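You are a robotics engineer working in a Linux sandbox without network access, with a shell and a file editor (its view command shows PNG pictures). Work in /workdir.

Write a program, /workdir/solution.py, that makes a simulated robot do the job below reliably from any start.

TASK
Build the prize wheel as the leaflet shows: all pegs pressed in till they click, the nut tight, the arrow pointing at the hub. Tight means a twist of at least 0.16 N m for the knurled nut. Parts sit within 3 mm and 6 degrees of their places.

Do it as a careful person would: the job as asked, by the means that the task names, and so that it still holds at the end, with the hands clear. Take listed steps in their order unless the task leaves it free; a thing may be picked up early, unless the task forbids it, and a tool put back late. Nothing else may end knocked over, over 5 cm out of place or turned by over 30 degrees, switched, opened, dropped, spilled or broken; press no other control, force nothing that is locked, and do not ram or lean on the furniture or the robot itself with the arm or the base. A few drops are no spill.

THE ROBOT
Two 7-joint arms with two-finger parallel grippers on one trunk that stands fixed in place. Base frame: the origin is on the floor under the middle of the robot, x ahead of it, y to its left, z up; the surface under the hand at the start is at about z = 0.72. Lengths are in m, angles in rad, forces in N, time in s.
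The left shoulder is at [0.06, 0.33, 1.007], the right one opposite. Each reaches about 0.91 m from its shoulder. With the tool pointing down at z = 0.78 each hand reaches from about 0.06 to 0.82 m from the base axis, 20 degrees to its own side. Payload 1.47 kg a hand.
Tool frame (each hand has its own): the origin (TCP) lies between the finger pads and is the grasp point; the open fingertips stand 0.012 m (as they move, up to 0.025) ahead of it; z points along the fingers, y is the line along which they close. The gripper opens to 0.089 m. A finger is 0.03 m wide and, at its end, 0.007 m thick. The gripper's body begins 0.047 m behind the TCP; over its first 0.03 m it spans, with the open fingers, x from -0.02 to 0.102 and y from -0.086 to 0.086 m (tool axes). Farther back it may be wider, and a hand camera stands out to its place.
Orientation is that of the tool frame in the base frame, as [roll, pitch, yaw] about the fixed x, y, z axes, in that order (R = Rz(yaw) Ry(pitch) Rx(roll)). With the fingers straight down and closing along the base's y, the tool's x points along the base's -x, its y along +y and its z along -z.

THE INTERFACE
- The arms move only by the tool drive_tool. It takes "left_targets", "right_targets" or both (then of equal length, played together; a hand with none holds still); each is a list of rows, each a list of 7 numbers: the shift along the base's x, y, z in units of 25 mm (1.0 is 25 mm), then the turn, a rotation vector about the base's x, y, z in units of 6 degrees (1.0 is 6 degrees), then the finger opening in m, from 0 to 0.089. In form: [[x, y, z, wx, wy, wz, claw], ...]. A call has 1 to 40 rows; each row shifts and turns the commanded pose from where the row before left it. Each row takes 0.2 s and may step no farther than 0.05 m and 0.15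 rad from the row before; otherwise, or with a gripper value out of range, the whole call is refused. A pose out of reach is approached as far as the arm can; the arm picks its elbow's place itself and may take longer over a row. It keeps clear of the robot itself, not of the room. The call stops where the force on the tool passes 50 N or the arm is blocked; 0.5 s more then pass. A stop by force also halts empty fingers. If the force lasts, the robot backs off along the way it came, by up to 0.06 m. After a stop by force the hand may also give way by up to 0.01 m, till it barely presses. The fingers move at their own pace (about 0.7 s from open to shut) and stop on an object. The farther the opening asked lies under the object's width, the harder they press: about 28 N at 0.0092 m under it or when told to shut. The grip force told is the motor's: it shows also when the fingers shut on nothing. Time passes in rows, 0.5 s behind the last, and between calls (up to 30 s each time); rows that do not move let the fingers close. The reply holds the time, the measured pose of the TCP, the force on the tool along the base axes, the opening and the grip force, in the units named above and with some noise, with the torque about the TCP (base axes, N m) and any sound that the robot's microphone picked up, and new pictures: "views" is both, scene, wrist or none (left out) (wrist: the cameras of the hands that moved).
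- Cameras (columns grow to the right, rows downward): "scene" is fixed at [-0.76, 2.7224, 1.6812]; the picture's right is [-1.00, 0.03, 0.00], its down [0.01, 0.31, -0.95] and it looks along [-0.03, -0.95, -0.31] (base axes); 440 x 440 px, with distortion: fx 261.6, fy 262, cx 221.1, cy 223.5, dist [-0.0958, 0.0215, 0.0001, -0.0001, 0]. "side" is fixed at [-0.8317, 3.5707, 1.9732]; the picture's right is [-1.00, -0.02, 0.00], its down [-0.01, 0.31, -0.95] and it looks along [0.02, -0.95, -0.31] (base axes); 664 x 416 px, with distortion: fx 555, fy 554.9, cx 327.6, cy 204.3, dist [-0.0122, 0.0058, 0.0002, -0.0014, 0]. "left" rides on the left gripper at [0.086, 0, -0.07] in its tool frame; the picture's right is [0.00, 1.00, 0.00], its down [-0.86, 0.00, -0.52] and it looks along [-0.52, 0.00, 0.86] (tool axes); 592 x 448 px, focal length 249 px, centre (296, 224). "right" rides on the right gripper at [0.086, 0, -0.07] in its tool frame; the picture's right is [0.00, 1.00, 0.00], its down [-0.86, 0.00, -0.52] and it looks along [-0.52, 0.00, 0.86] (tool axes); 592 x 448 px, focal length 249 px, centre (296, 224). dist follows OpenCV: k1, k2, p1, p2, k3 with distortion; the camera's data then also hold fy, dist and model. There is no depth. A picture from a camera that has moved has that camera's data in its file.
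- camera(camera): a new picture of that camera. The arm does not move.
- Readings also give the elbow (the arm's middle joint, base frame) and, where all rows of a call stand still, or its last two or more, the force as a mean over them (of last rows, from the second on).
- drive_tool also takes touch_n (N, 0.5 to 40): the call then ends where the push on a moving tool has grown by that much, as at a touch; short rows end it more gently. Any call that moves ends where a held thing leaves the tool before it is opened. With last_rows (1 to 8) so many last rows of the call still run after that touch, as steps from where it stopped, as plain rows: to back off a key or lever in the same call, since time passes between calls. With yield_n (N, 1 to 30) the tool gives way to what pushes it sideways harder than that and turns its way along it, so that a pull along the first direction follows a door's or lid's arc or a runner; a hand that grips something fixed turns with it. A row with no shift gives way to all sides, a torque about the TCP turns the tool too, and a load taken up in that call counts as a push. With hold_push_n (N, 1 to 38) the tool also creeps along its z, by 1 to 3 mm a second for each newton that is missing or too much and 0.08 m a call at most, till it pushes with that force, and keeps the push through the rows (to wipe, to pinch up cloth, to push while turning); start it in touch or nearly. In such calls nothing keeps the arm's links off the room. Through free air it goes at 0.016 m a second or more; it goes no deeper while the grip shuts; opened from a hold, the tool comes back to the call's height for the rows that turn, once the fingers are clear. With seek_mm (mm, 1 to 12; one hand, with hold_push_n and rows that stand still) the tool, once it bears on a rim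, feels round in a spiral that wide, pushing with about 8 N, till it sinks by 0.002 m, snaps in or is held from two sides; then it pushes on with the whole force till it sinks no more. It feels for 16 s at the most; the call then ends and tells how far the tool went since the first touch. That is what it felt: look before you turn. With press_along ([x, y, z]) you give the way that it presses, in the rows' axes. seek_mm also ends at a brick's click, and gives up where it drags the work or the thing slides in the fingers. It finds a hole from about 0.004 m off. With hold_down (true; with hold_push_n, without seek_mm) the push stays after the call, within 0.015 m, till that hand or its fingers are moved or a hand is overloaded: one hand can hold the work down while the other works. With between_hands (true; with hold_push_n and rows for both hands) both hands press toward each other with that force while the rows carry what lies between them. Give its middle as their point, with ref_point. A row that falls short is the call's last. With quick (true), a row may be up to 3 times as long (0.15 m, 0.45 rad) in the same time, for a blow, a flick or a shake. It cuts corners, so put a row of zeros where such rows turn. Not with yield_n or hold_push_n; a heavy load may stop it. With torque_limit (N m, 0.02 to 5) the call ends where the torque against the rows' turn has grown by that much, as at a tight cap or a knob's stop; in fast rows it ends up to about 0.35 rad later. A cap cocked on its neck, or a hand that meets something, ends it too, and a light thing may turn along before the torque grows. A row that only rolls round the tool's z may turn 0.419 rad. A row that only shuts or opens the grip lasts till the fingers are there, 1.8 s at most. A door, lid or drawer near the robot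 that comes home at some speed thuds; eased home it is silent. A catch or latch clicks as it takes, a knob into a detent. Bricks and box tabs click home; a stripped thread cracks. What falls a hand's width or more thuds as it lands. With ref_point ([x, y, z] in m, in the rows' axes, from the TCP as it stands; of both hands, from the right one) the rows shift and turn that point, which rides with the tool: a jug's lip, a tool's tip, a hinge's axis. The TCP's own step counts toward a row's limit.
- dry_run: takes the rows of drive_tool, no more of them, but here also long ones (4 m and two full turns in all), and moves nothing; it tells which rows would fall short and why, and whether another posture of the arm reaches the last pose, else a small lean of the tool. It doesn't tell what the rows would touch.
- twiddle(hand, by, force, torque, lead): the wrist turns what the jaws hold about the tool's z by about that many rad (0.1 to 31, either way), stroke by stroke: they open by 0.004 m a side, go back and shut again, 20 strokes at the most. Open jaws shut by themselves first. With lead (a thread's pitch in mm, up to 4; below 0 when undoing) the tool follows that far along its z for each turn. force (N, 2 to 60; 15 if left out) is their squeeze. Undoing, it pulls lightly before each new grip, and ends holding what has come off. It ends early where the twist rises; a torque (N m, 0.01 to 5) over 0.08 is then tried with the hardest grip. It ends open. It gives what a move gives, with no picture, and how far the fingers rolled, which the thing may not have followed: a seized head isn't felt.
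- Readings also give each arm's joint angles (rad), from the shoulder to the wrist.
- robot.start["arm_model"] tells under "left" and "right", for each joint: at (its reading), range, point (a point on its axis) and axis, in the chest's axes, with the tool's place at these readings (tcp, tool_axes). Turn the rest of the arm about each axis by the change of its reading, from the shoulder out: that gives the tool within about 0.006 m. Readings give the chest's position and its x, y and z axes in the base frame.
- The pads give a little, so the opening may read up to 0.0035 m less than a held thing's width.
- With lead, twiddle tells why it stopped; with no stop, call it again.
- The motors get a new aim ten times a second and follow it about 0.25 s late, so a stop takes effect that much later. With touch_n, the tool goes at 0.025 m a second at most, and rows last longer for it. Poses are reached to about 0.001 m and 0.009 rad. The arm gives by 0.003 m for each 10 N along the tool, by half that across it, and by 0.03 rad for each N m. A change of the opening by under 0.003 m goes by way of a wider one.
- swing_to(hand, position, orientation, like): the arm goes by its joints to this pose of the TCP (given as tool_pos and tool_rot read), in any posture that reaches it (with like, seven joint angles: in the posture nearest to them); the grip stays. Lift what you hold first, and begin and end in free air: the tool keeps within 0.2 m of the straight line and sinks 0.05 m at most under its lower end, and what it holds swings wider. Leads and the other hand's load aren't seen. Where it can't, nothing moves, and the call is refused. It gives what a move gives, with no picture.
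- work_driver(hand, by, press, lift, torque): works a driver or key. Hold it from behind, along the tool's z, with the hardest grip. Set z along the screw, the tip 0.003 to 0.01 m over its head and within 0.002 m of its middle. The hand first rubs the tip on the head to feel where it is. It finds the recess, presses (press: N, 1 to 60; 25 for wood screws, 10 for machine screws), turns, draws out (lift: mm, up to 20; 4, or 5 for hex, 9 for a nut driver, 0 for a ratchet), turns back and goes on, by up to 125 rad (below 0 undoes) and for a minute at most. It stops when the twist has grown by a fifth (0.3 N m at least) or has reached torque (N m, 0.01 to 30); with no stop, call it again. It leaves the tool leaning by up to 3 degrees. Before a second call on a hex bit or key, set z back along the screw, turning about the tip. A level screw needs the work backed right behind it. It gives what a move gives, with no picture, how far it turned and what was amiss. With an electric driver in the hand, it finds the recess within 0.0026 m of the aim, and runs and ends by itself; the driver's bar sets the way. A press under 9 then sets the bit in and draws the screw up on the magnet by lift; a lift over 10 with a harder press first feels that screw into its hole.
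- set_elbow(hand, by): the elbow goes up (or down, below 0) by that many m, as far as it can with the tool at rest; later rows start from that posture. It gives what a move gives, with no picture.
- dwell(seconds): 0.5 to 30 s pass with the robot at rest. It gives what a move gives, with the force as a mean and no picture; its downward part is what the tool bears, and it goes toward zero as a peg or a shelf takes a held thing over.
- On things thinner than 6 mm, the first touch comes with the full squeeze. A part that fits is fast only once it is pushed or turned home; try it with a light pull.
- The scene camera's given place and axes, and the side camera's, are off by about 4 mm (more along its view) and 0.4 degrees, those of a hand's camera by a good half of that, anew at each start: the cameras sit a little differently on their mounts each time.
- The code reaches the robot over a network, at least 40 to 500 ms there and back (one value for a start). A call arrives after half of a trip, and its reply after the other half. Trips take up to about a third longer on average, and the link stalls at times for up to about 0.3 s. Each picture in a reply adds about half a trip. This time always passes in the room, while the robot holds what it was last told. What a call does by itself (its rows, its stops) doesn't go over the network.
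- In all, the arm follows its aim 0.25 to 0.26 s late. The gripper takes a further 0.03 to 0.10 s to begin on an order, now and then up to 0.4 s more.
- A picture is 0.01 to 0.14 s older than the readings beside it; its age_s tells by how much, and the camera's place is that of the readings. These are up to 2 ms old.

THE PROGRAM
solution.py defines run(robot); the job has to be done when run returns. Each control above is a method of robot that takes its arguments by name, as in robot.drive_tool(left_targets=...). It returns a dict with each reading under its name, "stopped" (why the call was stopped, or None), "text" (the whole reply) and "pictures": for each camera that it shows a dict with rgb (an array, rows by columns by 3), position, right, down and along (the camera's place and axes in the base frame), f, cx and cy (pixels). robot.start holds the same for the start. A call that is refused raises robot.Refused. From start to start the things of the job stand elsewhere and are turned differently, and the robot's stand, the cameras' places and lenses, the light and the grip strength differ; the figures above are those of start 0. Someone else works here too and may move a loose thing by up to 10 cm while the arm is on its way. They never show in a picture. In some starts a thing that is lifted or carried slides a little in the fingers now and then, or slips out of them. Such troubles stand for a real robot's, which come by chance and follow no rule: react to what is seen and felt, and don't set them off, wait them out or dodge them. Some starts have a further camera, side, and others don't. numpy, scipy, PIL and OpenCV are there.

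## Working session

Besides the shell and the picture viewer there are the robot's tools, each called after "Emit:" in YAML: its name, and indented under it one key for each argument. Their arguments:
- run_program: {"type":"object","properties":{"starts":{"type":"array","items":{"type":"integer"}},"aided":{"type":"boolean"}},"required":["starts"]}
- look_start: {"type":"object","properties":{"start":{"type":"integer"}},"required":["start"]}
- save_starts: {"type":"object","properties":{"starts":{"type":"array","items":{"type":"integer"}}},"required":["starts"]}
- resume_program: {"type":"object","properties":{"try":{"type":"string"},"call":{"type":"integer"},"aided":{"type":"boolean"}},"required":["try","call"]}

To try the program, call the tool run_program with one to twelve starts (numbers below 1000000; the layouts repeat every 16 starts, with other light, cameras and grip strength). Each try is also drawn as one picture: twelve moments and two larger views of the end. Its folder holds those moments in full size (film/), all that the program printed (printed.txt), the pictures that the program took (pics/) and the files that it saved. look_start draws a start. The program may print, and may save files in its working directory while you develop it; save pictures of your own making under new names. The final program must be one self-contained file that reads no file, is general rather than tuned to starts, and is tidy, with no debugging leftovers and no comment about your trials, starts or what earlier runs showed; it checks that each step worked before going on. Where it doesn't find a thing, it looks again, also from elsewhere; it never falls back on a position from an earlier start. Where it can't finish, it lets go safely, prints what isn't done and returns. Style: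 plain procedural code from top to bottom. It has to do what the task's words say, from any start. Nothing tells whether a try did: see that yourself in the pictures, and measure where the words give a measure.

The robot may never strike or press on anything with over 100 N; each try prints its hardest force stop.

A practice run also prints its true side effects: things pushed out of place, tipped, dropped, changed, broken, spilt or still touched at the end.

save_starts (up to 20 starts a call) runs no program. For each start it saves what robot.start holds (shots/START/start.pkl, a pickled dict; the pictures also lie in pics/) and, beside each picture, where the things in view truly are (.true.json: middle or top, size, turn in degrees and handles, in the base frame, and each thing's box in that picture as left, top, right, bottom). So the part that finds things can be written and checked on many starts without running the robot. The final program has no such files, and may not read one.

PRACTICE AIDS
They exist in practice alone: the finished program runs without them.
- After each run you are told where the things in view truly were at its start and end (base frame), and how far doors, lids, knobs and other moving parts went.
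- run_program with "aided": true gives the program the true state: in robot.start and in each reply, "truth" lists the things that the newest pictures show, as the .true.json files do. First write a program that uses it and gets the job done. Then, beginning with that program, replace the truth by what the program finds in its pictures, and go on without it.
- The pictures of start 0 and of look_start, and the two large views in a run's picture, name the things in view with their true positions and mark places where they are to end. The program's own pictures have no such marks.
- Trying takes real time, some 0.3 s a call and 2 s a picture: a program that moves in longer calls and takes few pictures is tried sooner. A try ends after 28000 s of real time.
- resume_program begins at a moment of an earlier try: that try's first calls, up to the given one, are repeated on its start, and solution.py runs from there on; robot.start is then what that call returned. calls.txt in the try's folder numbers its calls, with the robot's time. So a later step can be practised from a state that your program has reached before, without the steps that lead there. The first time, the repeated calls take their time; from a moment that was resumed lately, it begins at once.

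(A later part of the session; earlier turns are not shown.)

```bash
        swing(hand, at_height(parking_place(hand), 1.0))
    for hand, x, y in [(hand, x, y) for x in (0.5, 0.6) for y in (0.1, 0.3) for hand in HANDS]:
        if pose is None:
            swing(hand, frame((x, y * SIDE[hand], 1.08), about("z", -120 * SIDE[hand]) @ FINGERS_DOWN))
            views.append(look(hand))
            swing(hand, at_height(parking_place(hand), 1.0))
            pose = find_rig(views)
    if pose is None:
        raise Setback("the base isn't to be seen")
    job["rig"] = thing("rig", pose)


def view_zone(hand, x, y):
    """Four pictures from all round of this spot of the board."""
    centre = carry(job["rig"]["pose"], (x, y, 0))
    hand = hand or min(HANDS, key=lambda name: length(centre - SHOULDERS[name]) - 0.1 * (name == job["hand"]))
    facing, heights, poses = np.degrees(bearing(hand, frame(centre))), obstacle_maps(None)[3], []
    for angle, pitch, out, up in ((130, -5, 0.17, 0.27), (45, 20, 0.08, 0.3), (-45, 20, 0.08, 0.3), (-130, -5, 0.17, 0.27)):
        heading = about("z", facing + angle)
        rotation = heading @ FINGERS_DOWN @ about("y", pitch)
        pose = frame(centre + heading @ (out, 0, up) - rotation @ LENS, rotation)
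        choices = np.array([shifted(pose, about("z", facing) @ (back, 0, 0)) for back in (0, 0.04, -0.04, -0.08, -0.12)])
        usable = (strain(hand, choices) < NO_WAY) & (clearance(choices, np.vstack(gripper_points(0.08)), heights) > 0.02)
        poses += list(choices[usable][:1])
    if lean_and_heading(hand, tool_pose(hand), True)[1] < np.radians(facing):
        poses.reverse()
    views, job["gap"][hand] = [], WIDE_OPEN
    for pose in poses:
        travel(hand, pose, 0.015)
        views.append(look(hand))
    return views


def parts_of(kind):
    return [item for item in job["parts"] if item["kind"] == kind]


def missing():
    return [kind for kind, count in PART_COUNT.items() if len(parts_of(kind)) < count]


def stands(item):
    return tilt(item["pose"]) < 0.1


def take_stock(views):
    """Forgets the loose parts that these views show to be gone, and finds the parts that are missing."""
    for item in [item for item in job["parts"] if not item["fitted"]]:
        near = views_on(middle_of(item), views)
        if near and colour_match(item, near, everything())[1] > 1.2:
            fit([item], [ON_ITS_FACE if stands(item) else ANY_WAY], near, (4, 3, 2), everything())
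            if likeness(item, near, everything()) < 0.5:
                lose(item)
    for item in parts_of("wheel"):
        if item["fitted"]:
            follow_wheel(views_on(middle_of(item), views))
    for kind in missing():
        job["parts"] += find_parts(kind, PART_COUNT[kind] - len(parts_of(kind)), views, everything())


def survey(views, zones):
    """Looks at one zone after the other until no part is missing."""
    for zone in zones:
        if views and not missing():
            break
        views = views + view_zone(*zone)
        take_stock(views)
    job["just_surveyed"] = True
    note("stock", missing(), [(item["kind"], middle_of(item).round(4).tolist(), round(tilt(item["pose"])))
                              for item in job["parts"] if not item["fitted"]])


def first_survey():
    """Finds the board and the parts, and with them how each hand's camera really sits."""
    views, rig = view_zone(*ZONES[0]) + view_zone(*ZONES[1]), job["rig"]
    fit([rig], [RIG_PLAY], views, (16, 12, 12, 8), [])
    fit([rig], [RIG_PLAY], views, (6, 4, 3, 2, 2), [], HANDS)
    if edge_match(rig, views, [])[0] < 0.35:
        raise Setback("the board doesn't look as expected")
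    take_stock(views)
    standing = [item for item in job["parts"] if stands(item)]
    fit([rig] + standing, [RIG_PLAY] + [(0.002, 0.002, 0.001, FIXED, FIXED, 0.1)] * len(standing), views, (3, 2, 2, 2),
        everything(), HANDS)
    ground = ground_map([rig])
    for item in standing:
        settle(item, views_on(middle_of(item), views), everything(), ground)
    note("rig", rig["pose"][:3, 3].round(4), {hand: (job["mount"][hand] * 1000).round(1) for hand in HANDS})
    survey(views, ZONES[2:])


def survey_again():
    """Looks round where something was last seen or lost, then farther off if need be."""
    x, y, _ = carry(inverse(job["rig"]["pose"]), job["lost_at"])
    here = (None, np.clip(x, -0.12, 0.04), np.clip(y, -0.35, 0.35))
    survey([], [here] + sorted(ZONES, key=lambda zone: np.hypot(zone[1] - x, zone[2] - y)))


def follow_wheel(views):
    """The wheel spins freely on its axle: reads anew how it stands, and takes its pegs along."""
    wheel = parts_of("wheel")[0]
    before = wheel["pose"]
    for spin in (0, 11, -11, 22):
        wheel["pose"] = before @ frame(rotation=about("z", spin))
        fit([wheel], [(0.0004, 0.0004, FIXED, FIXED, FIXED, 0.2)], views, (10, 6, 4, 2, 2), everything())
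        break
    for item in parts_of("peg"):
        if item["fitted"]:
            item["pose"] = wheel["pose"] @ inverse(before) @ item["pose"]
    note("wheel", wheel["pose"][:3, 3].round(4), np.degrees(rotvec(wheel["pose"][:3, :3])[2]).round(1),
         round(edge_match(wheel, views, everything())[0], 2))


# ---------------------------------------------------------------- picking and placing

# By kind: how far the part goes in from its first touch, and how hard it is pushed home.
WAY_IN = {"bush": 0.059, "wheel": 0.047, "nut": 0.0054, "peg": 0.009, "post": 0.014, "arrow": 0.012}
PUSH_HOME = {"bush": 8, "wheel": 10, "nut": 4, "peg": 22, "post": 12, "arrow": 10}
STIFFNESS = 2000.0
FEELING_ROUND = np.vstack([np.zeros((2, 3)), ring(0.0008, 0, count=6), ring(0.0017, 0, count=10)])
LEAFLET_HOLES = [(0, 1, 2, 3), (4, 5, 6, 7)]


def peg_seat(hole):
    return parts_of("wheel")[0]["pose"] @ frame((HOLES[hole] - (0, 0, 9)) / 1000)


def seat_of(kind, hole=None):
    """Where the part belongs. The nut's is where it rests on the first turn of the thread."""
    if kind == "peg":
        return peg_seat(hole)
    if kind == "arrow":
        post = parts_of("post")[0]["pose"]
        toward = min(ROUND[::6], key=lambda quarter: (post @ quarter)[:3, 0] @ job["rig"]["pose"][:3, 0])
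        return post @ frame((0, 0, 0.062)) @ toward
    x, z, heading = {"bush": (AXLE_X, 26, 0), "wheel": (AXLE_X, 32, -90), "nut": (AXLE_X, 80.6, 0), "post": (SOCKET_X, 20, 0)}[kind]
    return job["rig"]["pose"] @ frame((x / 1000, 0, z / 1000), about("z", heading))


def top_of(item):
    return carry(item["pose"], item["shape"]["corners"])[:, 2].max()


def check_scene(item, view):
    """From just above a part: makes sure that it and the others in sight are where they were, and refines its pose."""
    before, scene = middle_of(item), everything()
    slack = (0.003, 0.003, FIXED, FIXED, FIXED, 0.1) if stands(item) else (0.002, 0.002, 0.0002, 0.02, 0.02, 0.1)
    fit([item], [slack], [view], (6, 4, 3, 2), scene)
    score = likeness(item, [view], scene)
    note("hover", item["kind"], round(score, 2), ((middle_of(item) - before) * 1000).round(2))
    job["lost_at"], fresh, job["just_surveyed"] = before, job["just_surveyed"], False
    if score < (0.25 if fresh else 0.4):
        lose(item)
        raise Setback(f"the {item['kind']} isn't where it was")
    for other in job["parts"]:
        if not fresh and not other["fitted"] and other is not item and length(middle_of(other) - before) < 0.2:
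            if colour_match(other, [view], scene)[1] > 0.7 and likeness(other, [view], scene) < 0.2:
                note("gone", other["kind"], middle_of(other).round(3), round(likeness(other, [view], scene), 2))
                lose(other)
                raise Setback(f"a {other['kind']} has been moved")


def pick(item, move):
    hand, width = move["hand"], move["width"]
    grasp = item["pose"] @ move["grasp"]
    rise = top_of(item) - grasp[2, 3] + fingertip(width) + 0.025
    job["gap"][hand] = width + 2 * FINGER_ROOM
    travel(hand, shifted(grasp, UP * rise), 0.002)
    before = item["pose"]
    check_scene(item, look(hand))
    if item["kind"] not in ("post", "arrow", "wheel") and stands(item):
        item["pose"] = frame(item["pose"][:3, 3], before[:3, :3])
    grasp = item["pose"] @ move["grasp"]
    step_to(hand, shifted(grasp, UP * (rise - 0.012)))
    for height in (0.006, 0):
        if step_to(hand, shifted(grasp, UP * height), 0.005, touch_n=7):
            raise Setback(f"the fingers met something beside the {item['kind']}")
    true_up(hand, grasp, 0.0007)
    set_gap(hand, width - 0.012)
    grip = inverse(tool_pose(hand)) @ item["pose"]
    centre = carry(grip, carry(move["grasp"], UP * (fingertip(width) - 0.005)))
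    job.update(held=item, grip=shifted(grip, (0, -centre[1], 0)), width=width)
    note("gripped", item["kind"], reading(hand, "finger_gap"), reading(hand, "finger_force"), (centre * 1000).round(1))
    check_hold(hand)
    if reading(hand, "finger_gap") > width + 0.004:
        let_go(hand)
        lose(item)
        raise Setback(f"the {item['kind']} sits askew in the fingers")


def let_go(hand):
    """Opens the fingers a little and lifts them clear of the part."""
    item, job["held"] = job["held"], None
    set_gap(hand, max(job["width"], reading(hand, "finger_gap")) + 2 * FINGER_ROOM)
    now = tool_pose(hand)
    step_to(hand, at_height(now, top_of(item) + fingertip(job["width"]) + 0.03), 0.012)


def check_grip(hand, view):
    """Reads from the picture how the part sits in the fingers now. Tells how far its end has shifted there."""
    item, tool = job["held"], view["tool"]
    before, best = item["pose"], None
    for slack, reaches in (((0.0004, 0.0004, 0.0003, 0.004, 0.01, 0.01), (4, 3, 2, 2)),
                           ((0.002, 0.0004, 0.004, 0.01, 0.15, 0.01), (16, 12, 8, 5, 3, 2, 2))):
        item["pose"] = before
        fit([item], [slack], [view], reaches, everything(), axes=tool[:3, :3])
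        score = edge_match(item, [view], everything())[0]
        change = difference(inverse(tool) @ before, inverse(tool) @ item["pose"])
        note("in hand", item["kind"], round(score, 2), (change[:3] * 1000).round(2), np.degrees(change[3:]).round(1))
        if best is None or score > best[0] + 0.08:
            best = (score, item["pose"])
    item["pose"] = best[1]
    job["grip"] = inverse(tool) @ item["pose"]
    return length(carry(item["pose"], item["shape"]["corners"]) - carry(before, item["shape"]["corners"])).max()


def sight_seat(kind, hole, view):
    """The part's seat, as this close picture shows it."""
    if kind == "peg":
        follow_wheel([view])
    elif kind == "arrow":
        fit(parts_of("post"), [(0.0005, 0.0005, FIXED, 0.004, 0.004, 0.02)], [view], (4, 3, 2, 2), everything())
    else:
        rig = dict(job["rig"], shape=SHAPES["socket" if kind == "post" else "axle"])
        fit([rig], [(0.0003, 0.0003, FIXED, FIXED, FIXED, FIXED)], [view], (3, 2, 2), job["parts"])
        note("rig shift", ((rig["pose"] - job["rig"]["pose"])[:3, 3] * 1000).round(2))
        return shifted(seat_of(kind), rig["pose"][:3, 3] - job["rig"]["pose"][:3, 3])
    return seat_of(kind, hole)


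def force_at_rest(hand):
    drive(hand, [np.zeros(6)] * 3)
    return reading(hand, "wrist_force")


def line_up(hand, goal):
    """Comes down to the goal in small steps, each of which takes out what is left of the error."""
    for _ in range(8):
        change = difference(tool_pose(hand), goal)
        if length(change[:2]) < 0.0003 and abs(change[2]) < 0.001 and length(change[3:]) < 0.01:
            break
        change[2] = max(change[2], -0.005)
        change[:2] *= 0.8
        drive(hand, [change / 2] * 2 if length(change[3:]) > 0.1 or length(change[:3]) > 0.02 else [change])


def slide_in(hand, goal, way_in, push, rest):
    """Lowers the part into its seat, giving way to what pushes it sideways.

    Tells how far the tool stays short of the goal, and whether a click was heard.
    """
    clicked = False
    for _ in range(45):
        change, force = difference(tool_pose(hand), goal), reading(hand, "wrist_force") - rest
        short = -change[2]
        entered = way_in - short > 0.0025
        note("slide", round(short * 1000, 1), (change[:2] * 1000).round(1), np.degrees(change[3:]).round(1), force.round(1))
        if clicked or short < -0.006 or force[2] > (push if entered else min(push, 5)):
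            break
        if entered:
            change[:2] = 0.00015 * np.sign(force[:2]) * (np.abs(force[:2]) - 0.5).clip(0, 5) + 0.25 * change[:2]
        change[2] = -(min(short - 0.001, 0.009) if entered and short > 0.004 and force[2] < 2 and way_in > 0.02 else 0.002)
        change[3:] *= 0.6
        drive(hand, [change])
        clicked = any(word in job["reply"]["text"] for word in ("snap", "click"))
    return short, clicked


def ease_off(hand, rest):
    """Takes the load off the arm, so that it doesn't spring when the fingers open."""
    for _ in range(4):
        force = reading(hand, "wrist_force") - rest
        if force[2] < 2.5 and length(force[:2]) < 2.5:
            break
        drive(hand, [np.r_[force[:2] * 0.0002, max(force[2] - 1, 0) / STIFFNESS * 0.8, 0, 0, 0]])


def bring_over(hand, goal, way_in, most_lean):
    """Carries the held part over the goal. Gives the symmetry that it is to be placed in."""
    turned = plan_placing(hand, goal, most_lean)
    if turned is None:
        raise Setback(f"the {job['held']['kind']} can't be placed as it is held")
    travel(hand, shifted(turned @ inverse(job["grip"]), UP * (way_in + 0.014)), 0.0015)
    return inverse(goal) @ turned


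def insert(hand, find_seat, way_in, push, most_lean):
    """Puts the held part into the seat that find_seat(view) gives, feeling round for it where it bears on the rim."""
    item, seat = job["held"], find_seat(None)
    symmetry = bring_over(hand, seat, way_in, most_lean)
    for attempt, aside in enumerate(FEELING_ROUND):
        if attempt in (0, 1, 8):
            for _ in range(3):
                view = look(hand)
                seat, shift = find_seat(view), check_grip(hand, view)
                if shift < 0.003:
                    break
                symmetry = bring_over(hand, seat, way_in, most_lean and most_lean + 12)
            rest = force_at_rest(hand)
        goal = shifted(seat @ symmetry @ inverse(job["grip"]), aside)
        line_up(hand, shifted(goal, UP * (way_in + 0.0015)))
        short, clicked = slide_in(hand, goal, way_in, push, rest)
        ease_off(hand, rest)
        if clicked or (short < min(0.003, 0.5 * way_in) and push != PUSH_HOME["peg"]):
            item["pose"] = seat @ symmetry
            return
        step_to(hand, shifted(tool_pose(hand), UP * (way_in - short + (0.012 if attempt in (0, 7) else 0.003))), 0.005)
        if way_in - short > 0.004 and attempt > 2:
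            break
    raise Setback(f"the {item['kind']} won't go in")


def set_down(hand, goal):
    """Lowers the held part to the goal until it is there or touches, and lets go."""
    symmetry = bring_over(hand, goal, 0, None)
    check_grip(hand, look(hand))
    goal, rest = goal @ symmetry @ inverse(job["grip"]), force_at_rest(hand)
    line_up(hand, shifted(goal, UP * 0.003))
    drive(hand, [np.r_[-0.001 * UP, 0, 0, 0]] * 7, touch_n=2)
    ease_off(hand, rest)
    let_go(hand)


def put_away(hand):
    """Sets the held part down on a free spot, as it is."""
    item, now = job["held"], tool_pose(hand)
    step_to(hand, at_height(now, now[2, 3] + 0.02 + WAY_IN[item["kind"]] * (item["kind"] == "bush")), 0.01)
    foot = carry(item["pose"], item["shape"]["corners"])[:, 2].min()
    maps, now = obstacle_maps(item), tool_pose(hand)
    goals = np.array([frame(spot + UP * (now[2, 3] - foot + 0.012), about("z", angle) @ now[:3, :3])
                      for spot in free_spots(maps, item["shape"]["radius"] + 0.004) for angle in range(0, 360, 30)] + [now])
    costs = strain(hand, goals) + crowding(goals, job["width"], maps) + turning(hand, goals)
    costs[-1] = NO_WAY - 1
    travel(hand, goals[costs.argmin()])
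    drive(hand, [np.r_[-0.002 * UP, 0, 0, 0]] * 40, touch_n=3)
    let_go(hand)
    lose(item)


# ---------------------------------------------------------------- the job

NUT_PITCH, NUT_TORQUE = 0.00125, 0.25


def screw_nut(hand):
    """Runs the nut down in long, lightly gripped strokes, then tightens it to a measured twist."""
    nut, width = job["held"], job["width"]
    level, job["held"] = tool_pose(hand), None
    seat = seat_of("nut")
    lowest = level[2, 3] - 0.0072
    for stroke in range(14):
        now = tool_pose(hand)
        back = np.radians(130) + bearing(hand, now) - lean_and_heading(hand, now, True)[1]
        count = int(abs(back) / 0.41) + 1
        set_gap(hand, width + 0.009)
        drive(hand, [np.r_[0, 0, 0, UP * back / count]] * count, quick=True)
        true_up(hand, frame(level[:3, 3], turn(UP * (np.radians(130) + bearing(hand, now))) @ FINGERS_DOWN), 0.0008)
        set_gap(hand, width - 0.005)
        if reading(hand, "finger_gap") < width - 0.0035:
            lose(nut)
            raise Setback("the nut isn't on the axle")
        sink = min(NUT_PITCH * 11 * 0.41 / (2 * np.pi), level[2, 3] - lowest)
        level = shifted(level, -UP * sink)
        stopped = drive(hand, [np.r_[-UP * sink / 11, -UP * 0.41]] * 11, quick=True, torque_limit=0.1)
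        note("stroke", stroke, stopped)
        if stopped:
            break
    for _ in range(4):
        reply = ask("twiddle", hand=hand, by=6, lead=NUT_PITCH * 1000, torque=NUT_TORQUE)
        note("twiddle", reply["stopped"])
        if reply["stopped"]:
            break
    nut["pose"], job["held"] = shifted(seat, -0.0076 * UP), nut
    let_go(hand)
    if "rose to the torque" not in (reply["stopped"] or ""):
        lose(nut)
        raise Setback("the nut didn't come tight")


def check_fitted(item, hand):
    """Looks whether the part stayed in its seat when the fingers left it."""
    view, seat = look(hand), item["pose"]
    fit([item], [(0.001, 0.001, FIXED, FIXED, FIXED, 0.05)], [view], (5, 3, 2), everything())
    score, off = likeness(item, [view], everything()), length(item["pose"][:3, 3] - seat[:3, 3])
    note("fitted", item["kind"], round(score, 2), round(off * 1000, 2))
    if score < 0.25 or off > 0.003:
        lose(item)
        raise Setback(f"the {item['kind']} isn't in its seat")
    if item["kind"] != "post":
        item["pose"] = seat
    item["fitted"] = True


def next_step():
    """The kind of part that the leaflet asks for next, or None when all are fitted."""
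    for kind in ("bush", "wheel", "nut", "peg", "post", "arrow"):
        if sum(item["fitted"] for item in parts_of(kind)) < PART_COUNT[kind]:
            return kind
    return None


def advance(kind):
    """One move of one part: into its seat, or to a resting place on the way there."""
    loose, hole = [item for item in parts_of(kind) if not item["fitted"]], None
    if not loose:
        raise Setback(f"no {kind} is to be seen")
    item = loose[0]
    if kind == "peg":
        empty = [k for k in range(8) if k not in [peg.get("hole") for peg in parts_of("peg")]]
        due = next(group for group in LEAFLET_HOLES if set(group) & set(empty))
        item, hole = pair_peg_and_hole(empty, due)
    move = plan_move(item, seat_of(kind, hole))
    if move is None:
        lose(item)
        raise Setback(f"no way to grasp the {kind}")
    hand = move["hand"]
    pick(item, move)
    if move["depth"] is None:
        insert(hand, lambda view: sight_seat(kind, hole, view) if view else seat_of(kind, hole),
               WAY_IN[kind], PUSH_HOME[kind], MOST_LEAN[kind] + 2)
        if kind == "nut":
            screw_nut(hand)
        else:
            let_go(hand)
        check_fitted(item, hand)
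        item["hole"], job["troubles"][kind] = hole, 0
        print(f"{kind} fitted")
        return
    if move["depth"]:
        insert(hand, lambda view: move["goal"], move["depth"], 2.5, None)
        let_go(hand)
    else:
        set_down(hand, move["goal"])
    item["pose"] = move["after"]


def build():
    locate_rig()
    first_survey()
    for _ in range(70):
        kind = next_step()
        if kind is None or job["troubles"].get(kind, 0) > 7:
            return
        try:
            if job["unsure"]:
                if job["held"]:
                    put_away(job["hand"])
                survey_again()
                job["unsure"] = False
            advance(kind)
        except (Setback, job["robot"].Refused) as setback:
            print(f"{kind}: {setback}")
            job["troubles"][kind], job["unsure"] = job["troubles"].get(kind, 0) + 1, True


def run(robot):
    job.clear()
    job.update(robot=robot, reply=robot.start, mount={hand: np.zeros(6) for hand in HANDS}, brown={}, parts=[], held=None,
               hand=None, gap={hand: WIDE_OPEN for hand in HANDS}, troubles={}, unsure=False, dice=np.random.default_rng(0))
    try:
        build()
        if job["held"]:
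            put_away(job["hand"])
        park(job["hand"])
    except (Setback, robot.Refused) as setback:
        print(setback)
    left = [f"{count - sum(item['fitted'] for item in parts_of(kind))} {kind}" for kind, count in PART_COUNT.items()
            if sum(item["fitted"] for item in parts_of(kind)) < count]
    print("Not fitted: " + ", ".join(left) if left else "The prize wheel is built.")
E
python3 - <<'E'
s=open('/workdir/src/a_geometry.py').read()
s=s.replace('''SHAPES = {
    "rig": shape([box(-170, 170, -380, 380, -12, 0), box(-135, -105, -295, -265, 0, 12),
                  solid(*[rect(-145 + d, 100 - d, -100 + d, 100 - d, z) for d, z in PLATE_EDGE]),
                  lathe([(5, 20), (5, 66)], AXLE_X), lathe([(4, 66), (4, 78), (3, 79)], AXLE_X),
                  box(SOCKET_X - 16, SOCKET_X + 16, -16, 16, 20, 34)]
                 + [lathe([(10, 0), (10, 8)], x, y) for x, y in HOLDERS],
                 [mouth(rect(-130, -110, -290, -270, 12)), mouth(rect(SOCKET_X - 9.5, SOCKET_X + 9.5, -9.5, 9.5, 34))]
                 + [mouth(ring(4.35, 8, x, y)) for x, y in HOLDERS]),
''','''AXLE = [lathe([(5, 20), (5, 66)], AXLE_X), lathe([(4, 66), (4, 78), (3, 79)], AXLE_X)]
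SOCKET, SOCKET_MOUTH = box(SOCKET_X - 16, SOCKET_X + 16, -16, 16, 20, 34), mouth(rect(SOCKET_X - 9.5, SOCKET_X + 9.5, -9.5, 9.5, 34))

SHAPES = {
    "rig": shape([box(-170, 170, -380, 380, -12, 0), box(-135, -105, -295, -265, 0, 12), SOCKET, *AXLE,
                  solid(*[rect(-145 + d, 100 - d, -100 + d, 100 - d, z) for d, z in PLATE_EDGE])]
                 + [lathe([(10, 0), (10, 8)], x, y) for x, y in HOLDERS],
                 [SOCKET_MOUTH, mouth(rect(-130, -110, -290, -270, 12))] + [mouth(ring(4.35, 8, x, y)) for x, y in HOLDERS]),
    "axle": shape(AXLE),
    "socket": shape([SOCKET], [SOCKET_MOUTH]),
''').replace('HOLES = ring(PEG_CIRCLE, 10, count=8)\n\n','HOLES = ring(PEG_CIRCLE, 10, count=8)\n')
open('/workdir/src/a_geometry.py','w').write(s)
E
cat > dev/t5.py <<'E'
from common import *
import common
common.note=lambda *a: print('   ',*a)
print({k:len(v['widths']) for k,v in GRASPS.items()},[len(p) for p in gripper_points(0.0124)])
cal=pickle.load(open('/workdir/dev/cal.pkl','rb'))
for run in [SURV[int(a)] for a in sys.argv[1:]]:
    reset(); job.update(brown={},parts=[],held=None,hand='left',troubles={},dice=np.random.default_rng(0),reply=pickle.load(open('/workdir/shots/0/start.pkl','rb')))
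    V=views_of(load(run)); job['mount']=cal[run][0]; job['rig']=thing('rig',cal[run][1]); take_stock_=common.note; common.note=lambda*a:0; take_stock(V); common.note=take_stock_
    print(run,job['rig']['pose'][:3,3]); t0=time.time()
    for _ in range(25):
        kind=next_step()
        if not kind: break
        item=[i for i in parts_of(kind) if not i['fitted']][0]; hole=None
        if kind=='peg':
            empty = [k for k in range(8) if k not in [peg.get("hole") for peg in parts_of("peg")]]
            due = next(group for group in LEAFLET_HOLES if set(group) & set(empty)); item,hole=pair_peg_and_hole(empty,due)
        m=plan_move(item,seat_of(kind,hole))
        if m is None: print('NO WAY',kind); break
        job['hand']=m['hand']; item['pose']=m['after']
        if m['depth'] is None: item['fitted']=True; item['hole']=hole
    print('time',round(time.time()-t0,1))
E
cd dev && python3 t5.py 0 3
```

```text
/dev/vda        252G  1.7G   80G   3% /
{'peg': 130, 'bush': 52, 'nut': 58, 'wheel': 8, 'post': 108, 'arrow': 114} [120, 314]
008_start4 [0.6101 0.1398 0.7318]
    plan bush left cost 0.76 to seat 0 lean 0 pitch 0
    plan wheel left cost 0.33 to seat 0 lean 4 pitch 4
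    plan nut right cost 0.94 to seat 0 lean 0 pitch 0
    plan peg right cost 0.16 to seat 0 lean 0 pitch 0
    plan peg left cost 0.46 to seat 0 lean 0 pitch 0
    plan peg left cost 0.24 to seat 0 lean 0 pitch 0
    plan peg left cost 0.71 to seat 0 lean 4 pitch 4
    plan peg left cost 0.16 to seat 0 lean 0 pitch 0
    plan peg left cost 0.16 to seat 0 lean 0 pitch 0
    plan peg left cost 0.16 to seat 0 lean 0 pitch 0
    plan peg left cost 6.37 to [ 0.475 -0.015  0.734] 0 lean 37 pitch 20
    plan peg left cost 0.16 to seat 0 lean 0 pitch 0
    plan post left cost 0.14 to seat 0 lean 0 pitch 0
    plan arrow right cost 4.78 to [ 0.581 -0.12   0.732] 0 lean 0 pitch 0
    plan arrow left cost 0.64 to seat 0 lean 0 pitch 0
time 10.3
008_start11 [0.6606 0.0889 0.7314]
    plan bush right cost 3.31 to seat 0 lean 8 pitch 8
    plan wheel left cost 0.44 to seat 0 lean 0 pitch 0
    plan nut right cost 1.09 to seat 0 lean 0 pitch 0
    plan peg right cost 0.16 to seat 0 lean 0 pitch 0
    plan peg right cost 0.37 to seat 0 lean 4 pitch 4
    plan peg left cost 0.46 to seat 0 lean 0 pitch 0
    plan peg left cost 0.35 to seat 0 lean 4 pitch 4
    plan peg left cost 0.16 to seat 0 lean 0 pitch 0
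    plan peg left cost 0.16 to seat 0 lean 0 pitch 0
    plan peg right cost 0.46 to seat 0 lean 0 pitch 0
    plan peg right cost 0.16 to seat 0 lean 0 pitch 0
    plan post left cost 1.11 to seat 0 lean 8 pitch 8
    plan arrow right cost 6.02 to [0.526 0.266 0.731] 0 lean 20 pitch 20
    plan arrow left cost 1.48 to seat 0 lean 8 pitch 8
time 7.7
```

```bash
cd /workdir && ls -la . src dev && wc -l src/* && cat src/a_geometry.py
```

```text
.:
total 44
drwxr-xr-x  8 agent agent 4096 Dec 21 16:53 .
drwxr-xr-x 22 root  root  4096 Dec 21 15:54 ..
drwxr-xr-x  2 agent agent 4096 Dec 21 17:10 dev
drwxr-xr-x  2 agent agent 4096 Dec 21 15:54 pics
drwxr-xr-x 16 agent agent 4096 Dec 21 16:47 runs
drwxr-xr-x 18 agent agent 4096 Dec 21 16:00 shots
-rw-r--r--  1 agent agent 6049 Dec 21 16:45 solution.py
drwxr-xr-x  2 agent agent 4096 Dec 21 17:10 src
drwxr-xr-x  3 agent agent 4096 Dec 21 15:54 start0

dev:
total 11444
drwxr-xr-x 2 agent agent    4096 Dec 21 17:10 .
drwxr-xr-x 8 agent agent    4096 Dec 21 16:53 ..
-rw-r--r-- 1 agent agent   19968 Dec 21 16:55 cal.pkl
-rw-r--r-- 1 agent agent     821 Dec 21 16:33 cal0.py
-rw-r--r-- 1 agent agent    2115 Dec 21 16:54 common.py
-rw-r--r-- 1 agent agent    2543 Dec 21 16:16 fix0.pkl
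-rw-r--r-- 1 agent agent 1797411 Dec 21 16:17 fix1.pkl
-rw-r--r-- 1 agent agent 1746488 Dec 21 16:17 fix2.pkl
-rw-r--r-- 1 agent agent    6834 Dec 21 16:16 geo.py
-rw-r--r-- 1 agent agent     959 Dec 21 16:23 kin.py
-rw-r--r-- 1 agent agent    2240 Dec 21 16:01 lib0.py
-rw-r--r-- 1 agent agent    4735 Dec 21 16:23 lib1.py
-rw-r--r-- 1 agent agent     636 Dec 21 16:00 list.py
-rw-r--r-- 1 agent agent  570291 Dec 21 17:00 m1.png
-rw-r--r-- 1 agent agent 2645155 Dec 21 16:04 m2.png
-rw-r--r-- 1 agent agent 1230507 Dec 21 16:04 m3.png
-rw-r--r-- 1 agent agent 1778457 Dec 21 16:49 m4.png
-rw-r--r-- 1 agent agent 1825258 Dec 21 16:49 m7.png
-rw-r--r-- 1 agent agent    3135 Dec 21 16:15 meas.py
-rw-r--r-- 1 agent agent    4487 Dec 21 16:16 meas2.py
-rw-r--r-- 1 agent agent    1725 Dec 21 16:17 meas3.py
-rw-r--r-- 1 agent agent     615 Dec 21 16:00 mont.py
-rw-r--r-- 1 agent agent    1000 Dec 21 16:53 t1.py
-rw-r--r-- 1 agent agent    3589 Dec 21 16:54 t2.py
-rw-r--r-- 1 agent agent    1419 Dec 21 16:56 t3.py
-rw-r--r-- 1 agent agent     880 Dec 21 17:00 t4.py
-rw-r--r-- 1 agent agent    1328 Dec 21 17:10 t5.py

src:
total 96
drwxr-xr-x 2 agent agent  4096 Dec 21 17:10 .
drwxr-xr-x 8 agent agent  4096 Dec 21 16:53 ..
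-rw-r--r-- 1 agent agent  6906 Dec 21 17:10 a_geometry.py
-rw-r--r-- 1 agent agent  8858 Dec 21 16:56 b_fit.py
-rw-r--r-- 1 agent agent 16855 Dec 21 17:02 c_find.py
-rw-r--r-- 1 agent agent 15190 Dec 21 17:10 d_plan.py
-rw-r--r-- 1 agent agent  6965 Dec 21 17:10 e_move.py
-rw-r--r-- 1 agent agent 22093 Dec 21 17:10 f_job.py
  176 src/a_geometry.py
  167 src/b_fit.py
  324 src/c_find.py
  277 src/d_plan.py
  171 src/e_move.py
  484 src/f_job.py
 1599 total
"""Builds the prize wheel: bush, wheel, nut, eight pegs, post, arrow.

The hand cameras find every part by fitting its shape to the pictures. A small planner picks the hand and the grasp, and
sets a part down in between where it has to be stood up or passed on. Lengths are in m, those of shapes in mm.
"""
from functools import cache

import cv2
import numpy as np
from scipy.optimize import linear_sum_assignment
from scipy.spatial import ConvexHull
from scipy.spatial.transform import Rotation

HANDS = ("right", "left")
SIDE = {"right": -1, "left": 1}
UP = np.array([0.0, 0.0, 1.0])
FINGERS_DOWN = np.diag([1.0, -1.0, -1.0])
LENS = np.array([0.086, 0.0, -0.07])
WIDE_OPEN = 0.089

job = {}


# ---------------------------------------------------------------- frames and shapes

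def turn(vector):
    return Rotation.from_rotvec(vector).as_matrix()


def about(axis, degrees):
    return turn(np.eye(3)["xyz".index(axis)] * np.radians(degrees))


def rotvec(rotation):
    return Rotation.from_matrix(rotation).as_rotvec()


def frame(position=(0, 0, 0), rotation=np.eye(3)):
    pose = np.eye(4)
    pose[:3, :3], pose[:3, 3] = rotation, position
    return pose


def inverse(pose):
    return frame(-pose[:3, 3] @ pose[:3, :3], pose[:3, :3].T)


def carry(pose, points):
    return np.asarray(points) @ pose[:3, :3].T + pose[:3, 3]


def shifted(pose, shift):
    return frame(pose[:3, 3] + shift, pose[:3, :3])


def length(vectors):
    return np.linalg.norm(vectors, axis=-1)


def wrap(angle):
    return (angle + np.pi) % (2 * np.pi) - np.pi


def tilt(pose):
    return np.degrees(np.arccos(np.clip(pose[2, 2], -1, 1)))


def ring(radius, z, x=0, y=0, count=24):
    angle = np.arange(count) * 2 * np.pi / count
    return np.c_[x + radius * np.cos(angle), y + radius * np.sin(angle), np.full(count, z)]


def rect(x0, x1, y0, y1, z):
    return np.array([[x0, y0, z], [x1, y0, z], [x1, y1, z], [x0, y1, z]], float)


def solid(*loops):
    """The convex body round these points: its corners, planes and edges."""
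    corners = np.vstack(loops) / 1000
    hull = ConvexHull(corners)
    planes, edges = hull.equations, []
    for i, triangle in enumerate(hull.simplices):
        for k, j in enumerate(hull.neighbors[i]):
            if j > i and planes[i, :3] @ planes[j, :3] < 0.99999:
                a, b = np.delete(triangle, k)
                edges.append((corners[a], corners[b], planes[i, :3], planes[j, :3]))
    middle = (corners.min(0) + corners.max(0)) / 2
    return dict(corners=corners, planes=np.unique(planes.round(7), axis=0), edges=edges, middle=middle,
                radius=length(corners - middle).max())


def lathe(profile, x=0, y=0, count=24):
    return solid(*[ring(radius, z, x, y, count) for radius, z in profile])


def box(x0, x1, y0, y1, z0, z1):
    return solid(rect(x0, x1, y0, y1, z0), rect(x0, x1, y0, y1, z1))


def mouth(loop, facing=1):
    """The edges of a hole's mouth in a face that looks up or down."""
    return [(a / 1000, b / 1000, UP * facing, UP * facing) for a, b in zip(loop, np.roll(loop, -1, 0))]


def shape(solids, mouths=(), spacing=1.5):
    """Convex bodies with points along all edges that a camera may see."""
    rows = []
    for edges in [body["edges"] for body in solids] + list(mouths):
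        for a, b, one, other in edges:
            span = length(b - a) * 1000
            count = max(1, round(span / (spacing if span < 100 else 12)))
            sharp = not 0.75 <= one @ other <= 0.99999
            rows += [[*(a + (b - a) * (i + 0.5) / count), *((b - a) / count), *one, *other, sharp] for i in range(count)]
    rows = np.array(rows)
    corners = np.vstack([body["corners"] for body in solids])
    middle = (corners.min(0) + corners.max(0)) / 2
    return dict(solids=solids, points=rows[:, :3], runs=rows[:, 3:6], one=rows[:, 6:9], other=rows[:, 9:12],
                sharp=rows[:, 12] > 0, corners=corners, middle=middle, radius=length(corners - middle).max())


def washer(radius, height, bore):
    return shape([lathe([(radius, -height / 2), (radius, height / 2)], count=32)],
                 [mouth(ring(bore, height / 2)), mouth(ring(bore, -height / 2), -1)])


def fingertip(gap):
    """How far the fingertips stand ahead of the TCP at this opening."""
    return np.sqrt(0.055 ** 2 - (gap / 2 - 0.009) ** 2) - 0.03004


def finger_solids(gap):
    """Both fingers with their links, in the tool frame."""
    half, tip, solids = gap * 500, fingertip(gap) * 1000, []
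    for side in (1, -1):
        def section(x, near, far, z):
            return rect(-x, x, side * near, side * far, z)
        solids.append(solid(section(15, half, half + 7, tip), section(16, half, half + 17, tip - 40)))
        solids.append(solid(section(16, half, half + 17, tip - 40), section(17, half + 4, half + 38, tip - 56),
                            section(17, 10, half + 40, tip - 68), section(17, 10, 48, -98)))
    return solids


HOLDERS = [(x, y) for x in (-135, -80, -25, 30) for y in (-155, -210)]
POST_HOLDER = (-120, -280)
AXLE_X, SOCKET_X, PEG_CIRCLE = -45, 77, 76
PLATE_EDGE = ((3, 0), (1.5, 0.4), (0.4, 1.5), (0, 3), (0, 17), (0.4, 18.5), (1.5, 19.6), (3, 20))
HOLES = ring(PEG_CIRCLE, 10, count=8)
AXLE = [lathe([(5, 20), (5, 66)], AXLE_X), lathe([(4, 66), (4, 78), (3, 79)], AXLE_X)]
SOCKET, SOCKET_MOUTH = box(SOCKET_X - 16, SOCKET_X + 16, -16, 16, 20, 34), mouth(rect(SOCKET_X - 9.5, SOCKET_X + 9.5, -9.5, 9.5, 34))

SHAPES = {
    "rig": shape([box(-170, 170, -380, 380, -12, 0), box(-135, -105, -295, -265, 0, 12), SOCKET, *AXLE,
                  solid(*[rect(-145 + d, 100 - d, -100 + d, 100 - d, z) for d, z in PLATE_EDGE])]
                 + [lathe([(10, 0), (10, 8)], x, y) for x, y in HOLDERS],
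                 [SOCKET_MOUTH, mouth(rect(-130, -110, -290, -270, 12))] + [mouth(ring(4.35, 8, x, y)) for x, y in HOLDERS]),
    "axle": shape(AXLE),
    "socket": shape([SOCKET], [SOCKET_MOUTH]),
    "bush": washer(13.7, 12, 5.6),
    "nut": washer(14.7, 14, 4.3),
    "wheel": shape([lathe([(90, 0), (90, 10)], count=72), lathe([(18, 10), (18, 32)], count=32)],
                   [mouth(ring(5.1, 32))] + [mouth(ring(3.65, 10, x, y, 16)) for x, y, _ in HOLES], spacing=2),
    "peg": shape([lathe([(2.7, 0), (3.4, 1), (3.4, 9)], count=16),
                  lathe([(6.2, 9), (6.2, 31), (5.4, 34.2), (3.6, 36.2), (1.1, 37.2)], count=16)]),
    "post": shape([box(-9, 9, -9, 9, 0, 62), box(-4.5, 4.5, -4.5, 4.5, 62, 74)]),
    "arrow": shape([box(-11, 11, -11, 11, 0, 14), box(11, 38, -4.8, 4.8, 0, 5),
                    solid([(x, y, z) for x, y in ((38, -13), (38, 13), (64, 0)) for z in (0, 5)])],
                   [mouth(rect(-4.75, 4.75, -4.75, 4.75, 14)), mouth(rect(-4.75, 4.75, -4.75, 4.75, 0), -1)]),
}


def thing(kind, pose):
    return dict(kind=kind, shape=SHAPES[kind], pose=pose.copy(), fitted=False)


def middle_of(item):
    return carry(item["pose"], item["shape"]["middle"])
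```

```bash
cd /workdir && cat src/b_fit.py
```

```text
# ---------------------------------------------------------------- fitting shapes to pictures

FIXED = 1e-6
ON_ITS_FACE = (0.01, 0.01, FIXED, FIXED, FIXED, 0.3)
ANY_WAY = (0.01, 0.01, 0.01, 0.3, 0.3, 0.3)
MOUNT_PLAY = np.array([0.003] * 3 + [0.006] * 3)


def nudged(pose, step, pivot):
    """The pose shifted by step[:3] and turned about the pivot by step[3:]."""
    spin = turn(step[3:])
    return frame(pivot + step[:3] + spin @ (pose[:3, 3] - pivot), spin @ pose[:3, :3])


def camera_of(view):
    error = job["mount"][view["hand"]]
    return view["pose"] @ frame(error[:3], turn(error[3:]))


def project(view, camera, points):
    local = (points - camera[:3, 3]) @ camera[:3, :3]
    return local[..., :2] / local[..., 2:].clip(1e-3) * view["f"] + view["centre"], local


def sample(image, pixels):
    """The image's values at these pixels, zero outside it."""
    flat = np.asarray(pixels, np.float32).reshape(-1, 2)
    grid = np.zeros((len(flat) // 4096 + 1, min(len(flat) + 1, 4096), 2), np.float32)
    grid.reshape(-1, 2)[:len(flat)] = flat
    values = cv2.remap(image, grid, None, cv2.INTER_LINEAR).reshape(-1, *image.shape[2:])
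    return values[:len(flat)].reshape(np.shape(pixels)[:-1] + image.shape[2:])


def make_view(picture, hand, tool, gap):
    """A picture with its camera, and the part of it that the gripper leaves free."""
    left, _, right = np.linalg.svd(np.c_[picture["right"], picture["down"], picture["along"]])
    view = dict(hand=hand, tool=tool, gap=gap, pose=frame(picture["position"], left @ right), f=picture["f"],
                centre=np.array([picture["cx"], picture["cy"]]) - 0.5,
                image=cv2.GaussianBlur(np.asarray(picture["rgb"], np.float32), (0, 0), 0.6))
    blocked = np.ones(view["image"].shape[:2], np.uint8)
    blocked[4:-45, 4:-4] = 0
    view["inside"] = 1 - blocked.astype(np.float32)
    for body in finger_solids(gap):
        pixels = project(view, camera_of(view), carry(tool, body["corners"]))[0]
        cv2.fillConvexPoly(blocked, cv2.convexHull(pixels.round().astype(np.int32)), 1)
    view["free"] = 1 - cv2.dilate(blocked, np.ones((9, 9), np.uint8)).astype(np.float32)
    return view


def hidden(points, eye, solids):
    """Which points these bodies hide from the eye, all in the bodies' frame."""
    covered, rays = np.zeros(len(points), bool), eye - points
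    spans = length(rays)
    for body in solids:
        offsets = body["middle"] - points
        near = (offsets ** 2).sum(1) - ((offsets * rays).sum(1) / spans) ** 2 < body["radius"] ** 2
        if near.any():
            normals = body["planes"][:, :3]
            start, rate = points[near] @ normals.T + body["planes"][:, 3] + 0.0002, rays[near] @ normals.T
            cross = -start / np.where(np.abs(rate) < 1e-12, 1e-12, rate)
            covered[near] |= np.where(rate < 0, cross, 0).max(1).clip(0) < np.where(rate >= 0, cross, 1).min(1)
    return covered


def in_sight(item, points, view, camera, scene):
    """Which of the item's points neither the gripper nor another thing hides."""
    pixels, local = project(view, camera, points)
    seen = sample(view["free"], pixels) > 0.99
    if item is job.get("held"):
        between = np.abs(carry(inverse(view["tool"]), points)[:, 1]) < view["gap"] / 2 - 0.0008
        seen |= between & (sample(view["inside"], pixels) > 0.99)
    seen &= local[:, 2] > 0.02
    middle, eye = middle_of(item), camera[:3, 3]
    ray = (eye - middle) / length(eye - middle)
    for other in scene:
        offset = middle_of(other) - middle
        span = other["shape"]["radius"] + item["shape"]["radius"]
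        if other is not item and seen.any() and offset @ offset - max(offset @ ray, 0) ** 2 < span ** 2:
            back = inverse(other["pose"])
            seen[seen] = ~hidden(carry(back, points[seen]), carry(back, eye), other["shape"]["solids"])
    return seen


def outline(item, view, camera, scene):
    """The item's edges as this view should show them: points, pixels, outward normals and lengths in pixels."""
    model, pose = item["shape"], item["pose"]
    eye = carry(inverse(pose), camera[:3, 3])
    rays = eye - model["points"]
    one, other = (rays * model["one"]).sum(1) > 0, (rays * model["other"]).sum(1) > 0
    index = np.flatnonzero((one != other) | (one & model["sharp"]))
    index = index[~hidden(model["points"][index], eye, model["solids"])]
    index = index[in_sight(item, carry(pose, model["points"][index]), view, camera, scene)]
    points = carry(pose, model["points"][index])
    pixels, local = project(view, camera, points)
    along = project(view, camera, points + model["runs"][index] @ pose[:3, :3].T)[0] - pixels
    spans = length(along) + 1e-9
    normals = along[:, ::-1] * (1, -1) / spans[:, None]
    outward = project(view, camera, points + 0.0005 * (model["one"] + model["other"])[index] @ pose[:3, :3].T)[0] - pixels
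    normals *= np.where((outward * normals).sum(1) < 0, -1, 1)[:, None]
    return dict(points=points, pixels=pixels, local=local, normals=normals, weights=np.minimum(spans, 3) / 3,
                rim=(one != other)[index])


def nearest_edges(view, line, reach):
    """How far along each normal the picture has its edge, and how clear that edge is, from 0 to 1."""
    steps = np.arange(-reach - 1.5, reach + 1.6, 0.5)
    profile = sample(view["image"], line["pixels"][:, None] + steps[:, None] * line["normals"][:, None])
    contrast, steps = length(profile[:, 4:] - profile[:, :-4]), steps[2:-2]
    peak = (contrast[:, 1:-1] >= contrast[:, :-2]) & (contrast[:, 1:-1] >= contrast[:, 2:])
    best = (np.sqrt(contrast[:, 1:-1]) * peak * np.exp(-0.5 * (steps[1:-1] / (0.7 * reach)) ** 2)).argmax(1)
    row = np.arange(len(best))
    a, b, c = contrast[row, best], contrast[row, best + 1], contrast[row, best + 2]
    between = (0.25 * (a - c) / np.minimum(a - 2 * b + c, -1e-6)).clip(-0.5, 0.5)
    return steps[best + 1] + between, peak[row, best] * b ** 2 / (b ** 2 + 144)


def fit(items, slacks, views, reaches, scene, calibrate=(), axes=np.eye(3)):
    """Moves the items, within their slack along these axes, and the named hands' cameras onto the pictures' edges."""
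    size = 6 * (len(items) + len(calibrate))
    prior, both = np.zeros((size, size)), np.kron(np.eye(2), axes)
    for k, slack in enumerate(slacks):
        prior[6 * k:6 * k + 6, 6 * k:6 * k + 6] = both @ np.diag(np.array(slack) ** -2) @ both.T
    for k in range(len(items), size // 6):
        prior[6 * k:6 * k + 6, 6 * k:6 * k + 6] = np.diag(MOUNT_PLAY ** -2)
    total = np.concatenate([np.zeros(6 * len(items))] + [job["mount"][hand] for hand in calibrate])
    for reach in reaches:
        slopes, misses, weights = [np.zeros((0, size))], [[]], [[]]
        for view in views:
            camera = camera_of(view)
            for k, item in enumerate(items):
                line = outline(item, view, camera, scene)
                if not len(line["points"]):
                    continue
                miss, clear = nearest_edges(view, line, reach)
                local, normals = line["local"], line["normals"]
                pull = np.c_[normals, -(normals * local[:, :2]).sum(1) / local[:, 2]] * view["f"] / local[:, 2:]
                world, slope = pull @ camera[:3, :3].T, np.zeros((len(miss), size))
                slope[:, 6 * k:6 * k + 6] = np.c_[world, np.cross(line["points"] - middle_of(item), world)]
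                if view["hand"] in calibrate:
                    at = 6 * (len(items) + calibrate.index(view["hand"]))
                    slope[:, at:at + 6] = -np.c_[pull, np.cross(local, pull)]
                slopes.append(slope)
                misses.append(miss)
                weights.append(line["weights"] * clear)
        slopes, misses, weights, step = np.vstack(slopes), np.concatenate(misses), np.concatenate(weights), np.zeros(size)
        for _ in range(4):
            weighted = slopes.T * (weights / (1 + ((misses - slopes @ step) / (0.2 * reach)) ** 2))
            step = np.linalg.solve(weighted @ slopes + prior, weighted @ misses - prior @ total)
        total += step
        for k, item in enumerate(items):
            item["pose"] = nudged(item["pose"], step[6 * k:6 * k + 6], middle_of(item))
        for k, hand in enumerate(calibrate, len(items)):
            job["mount"][hand] = total[6 * k:6 * k + 6].copy()


def edge_match(item, views, scene):
    """The share of the item's expected edges that the pictures show, and how much edge is in sight."""
    found = expected = 0.0
    for view in views:
        line = outline(item, view, camera_of(view), scene)
        if len(line["points"]):
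            miss, clear = nearest_edges(view, line, 2)
            found += (line["weights"] * clear * np.exp(-0.5 * (miss / 0.7) ** 2)).sum()
            expected += line["weights"].sum()
    return found / max(expected, 1e-9), expected
```

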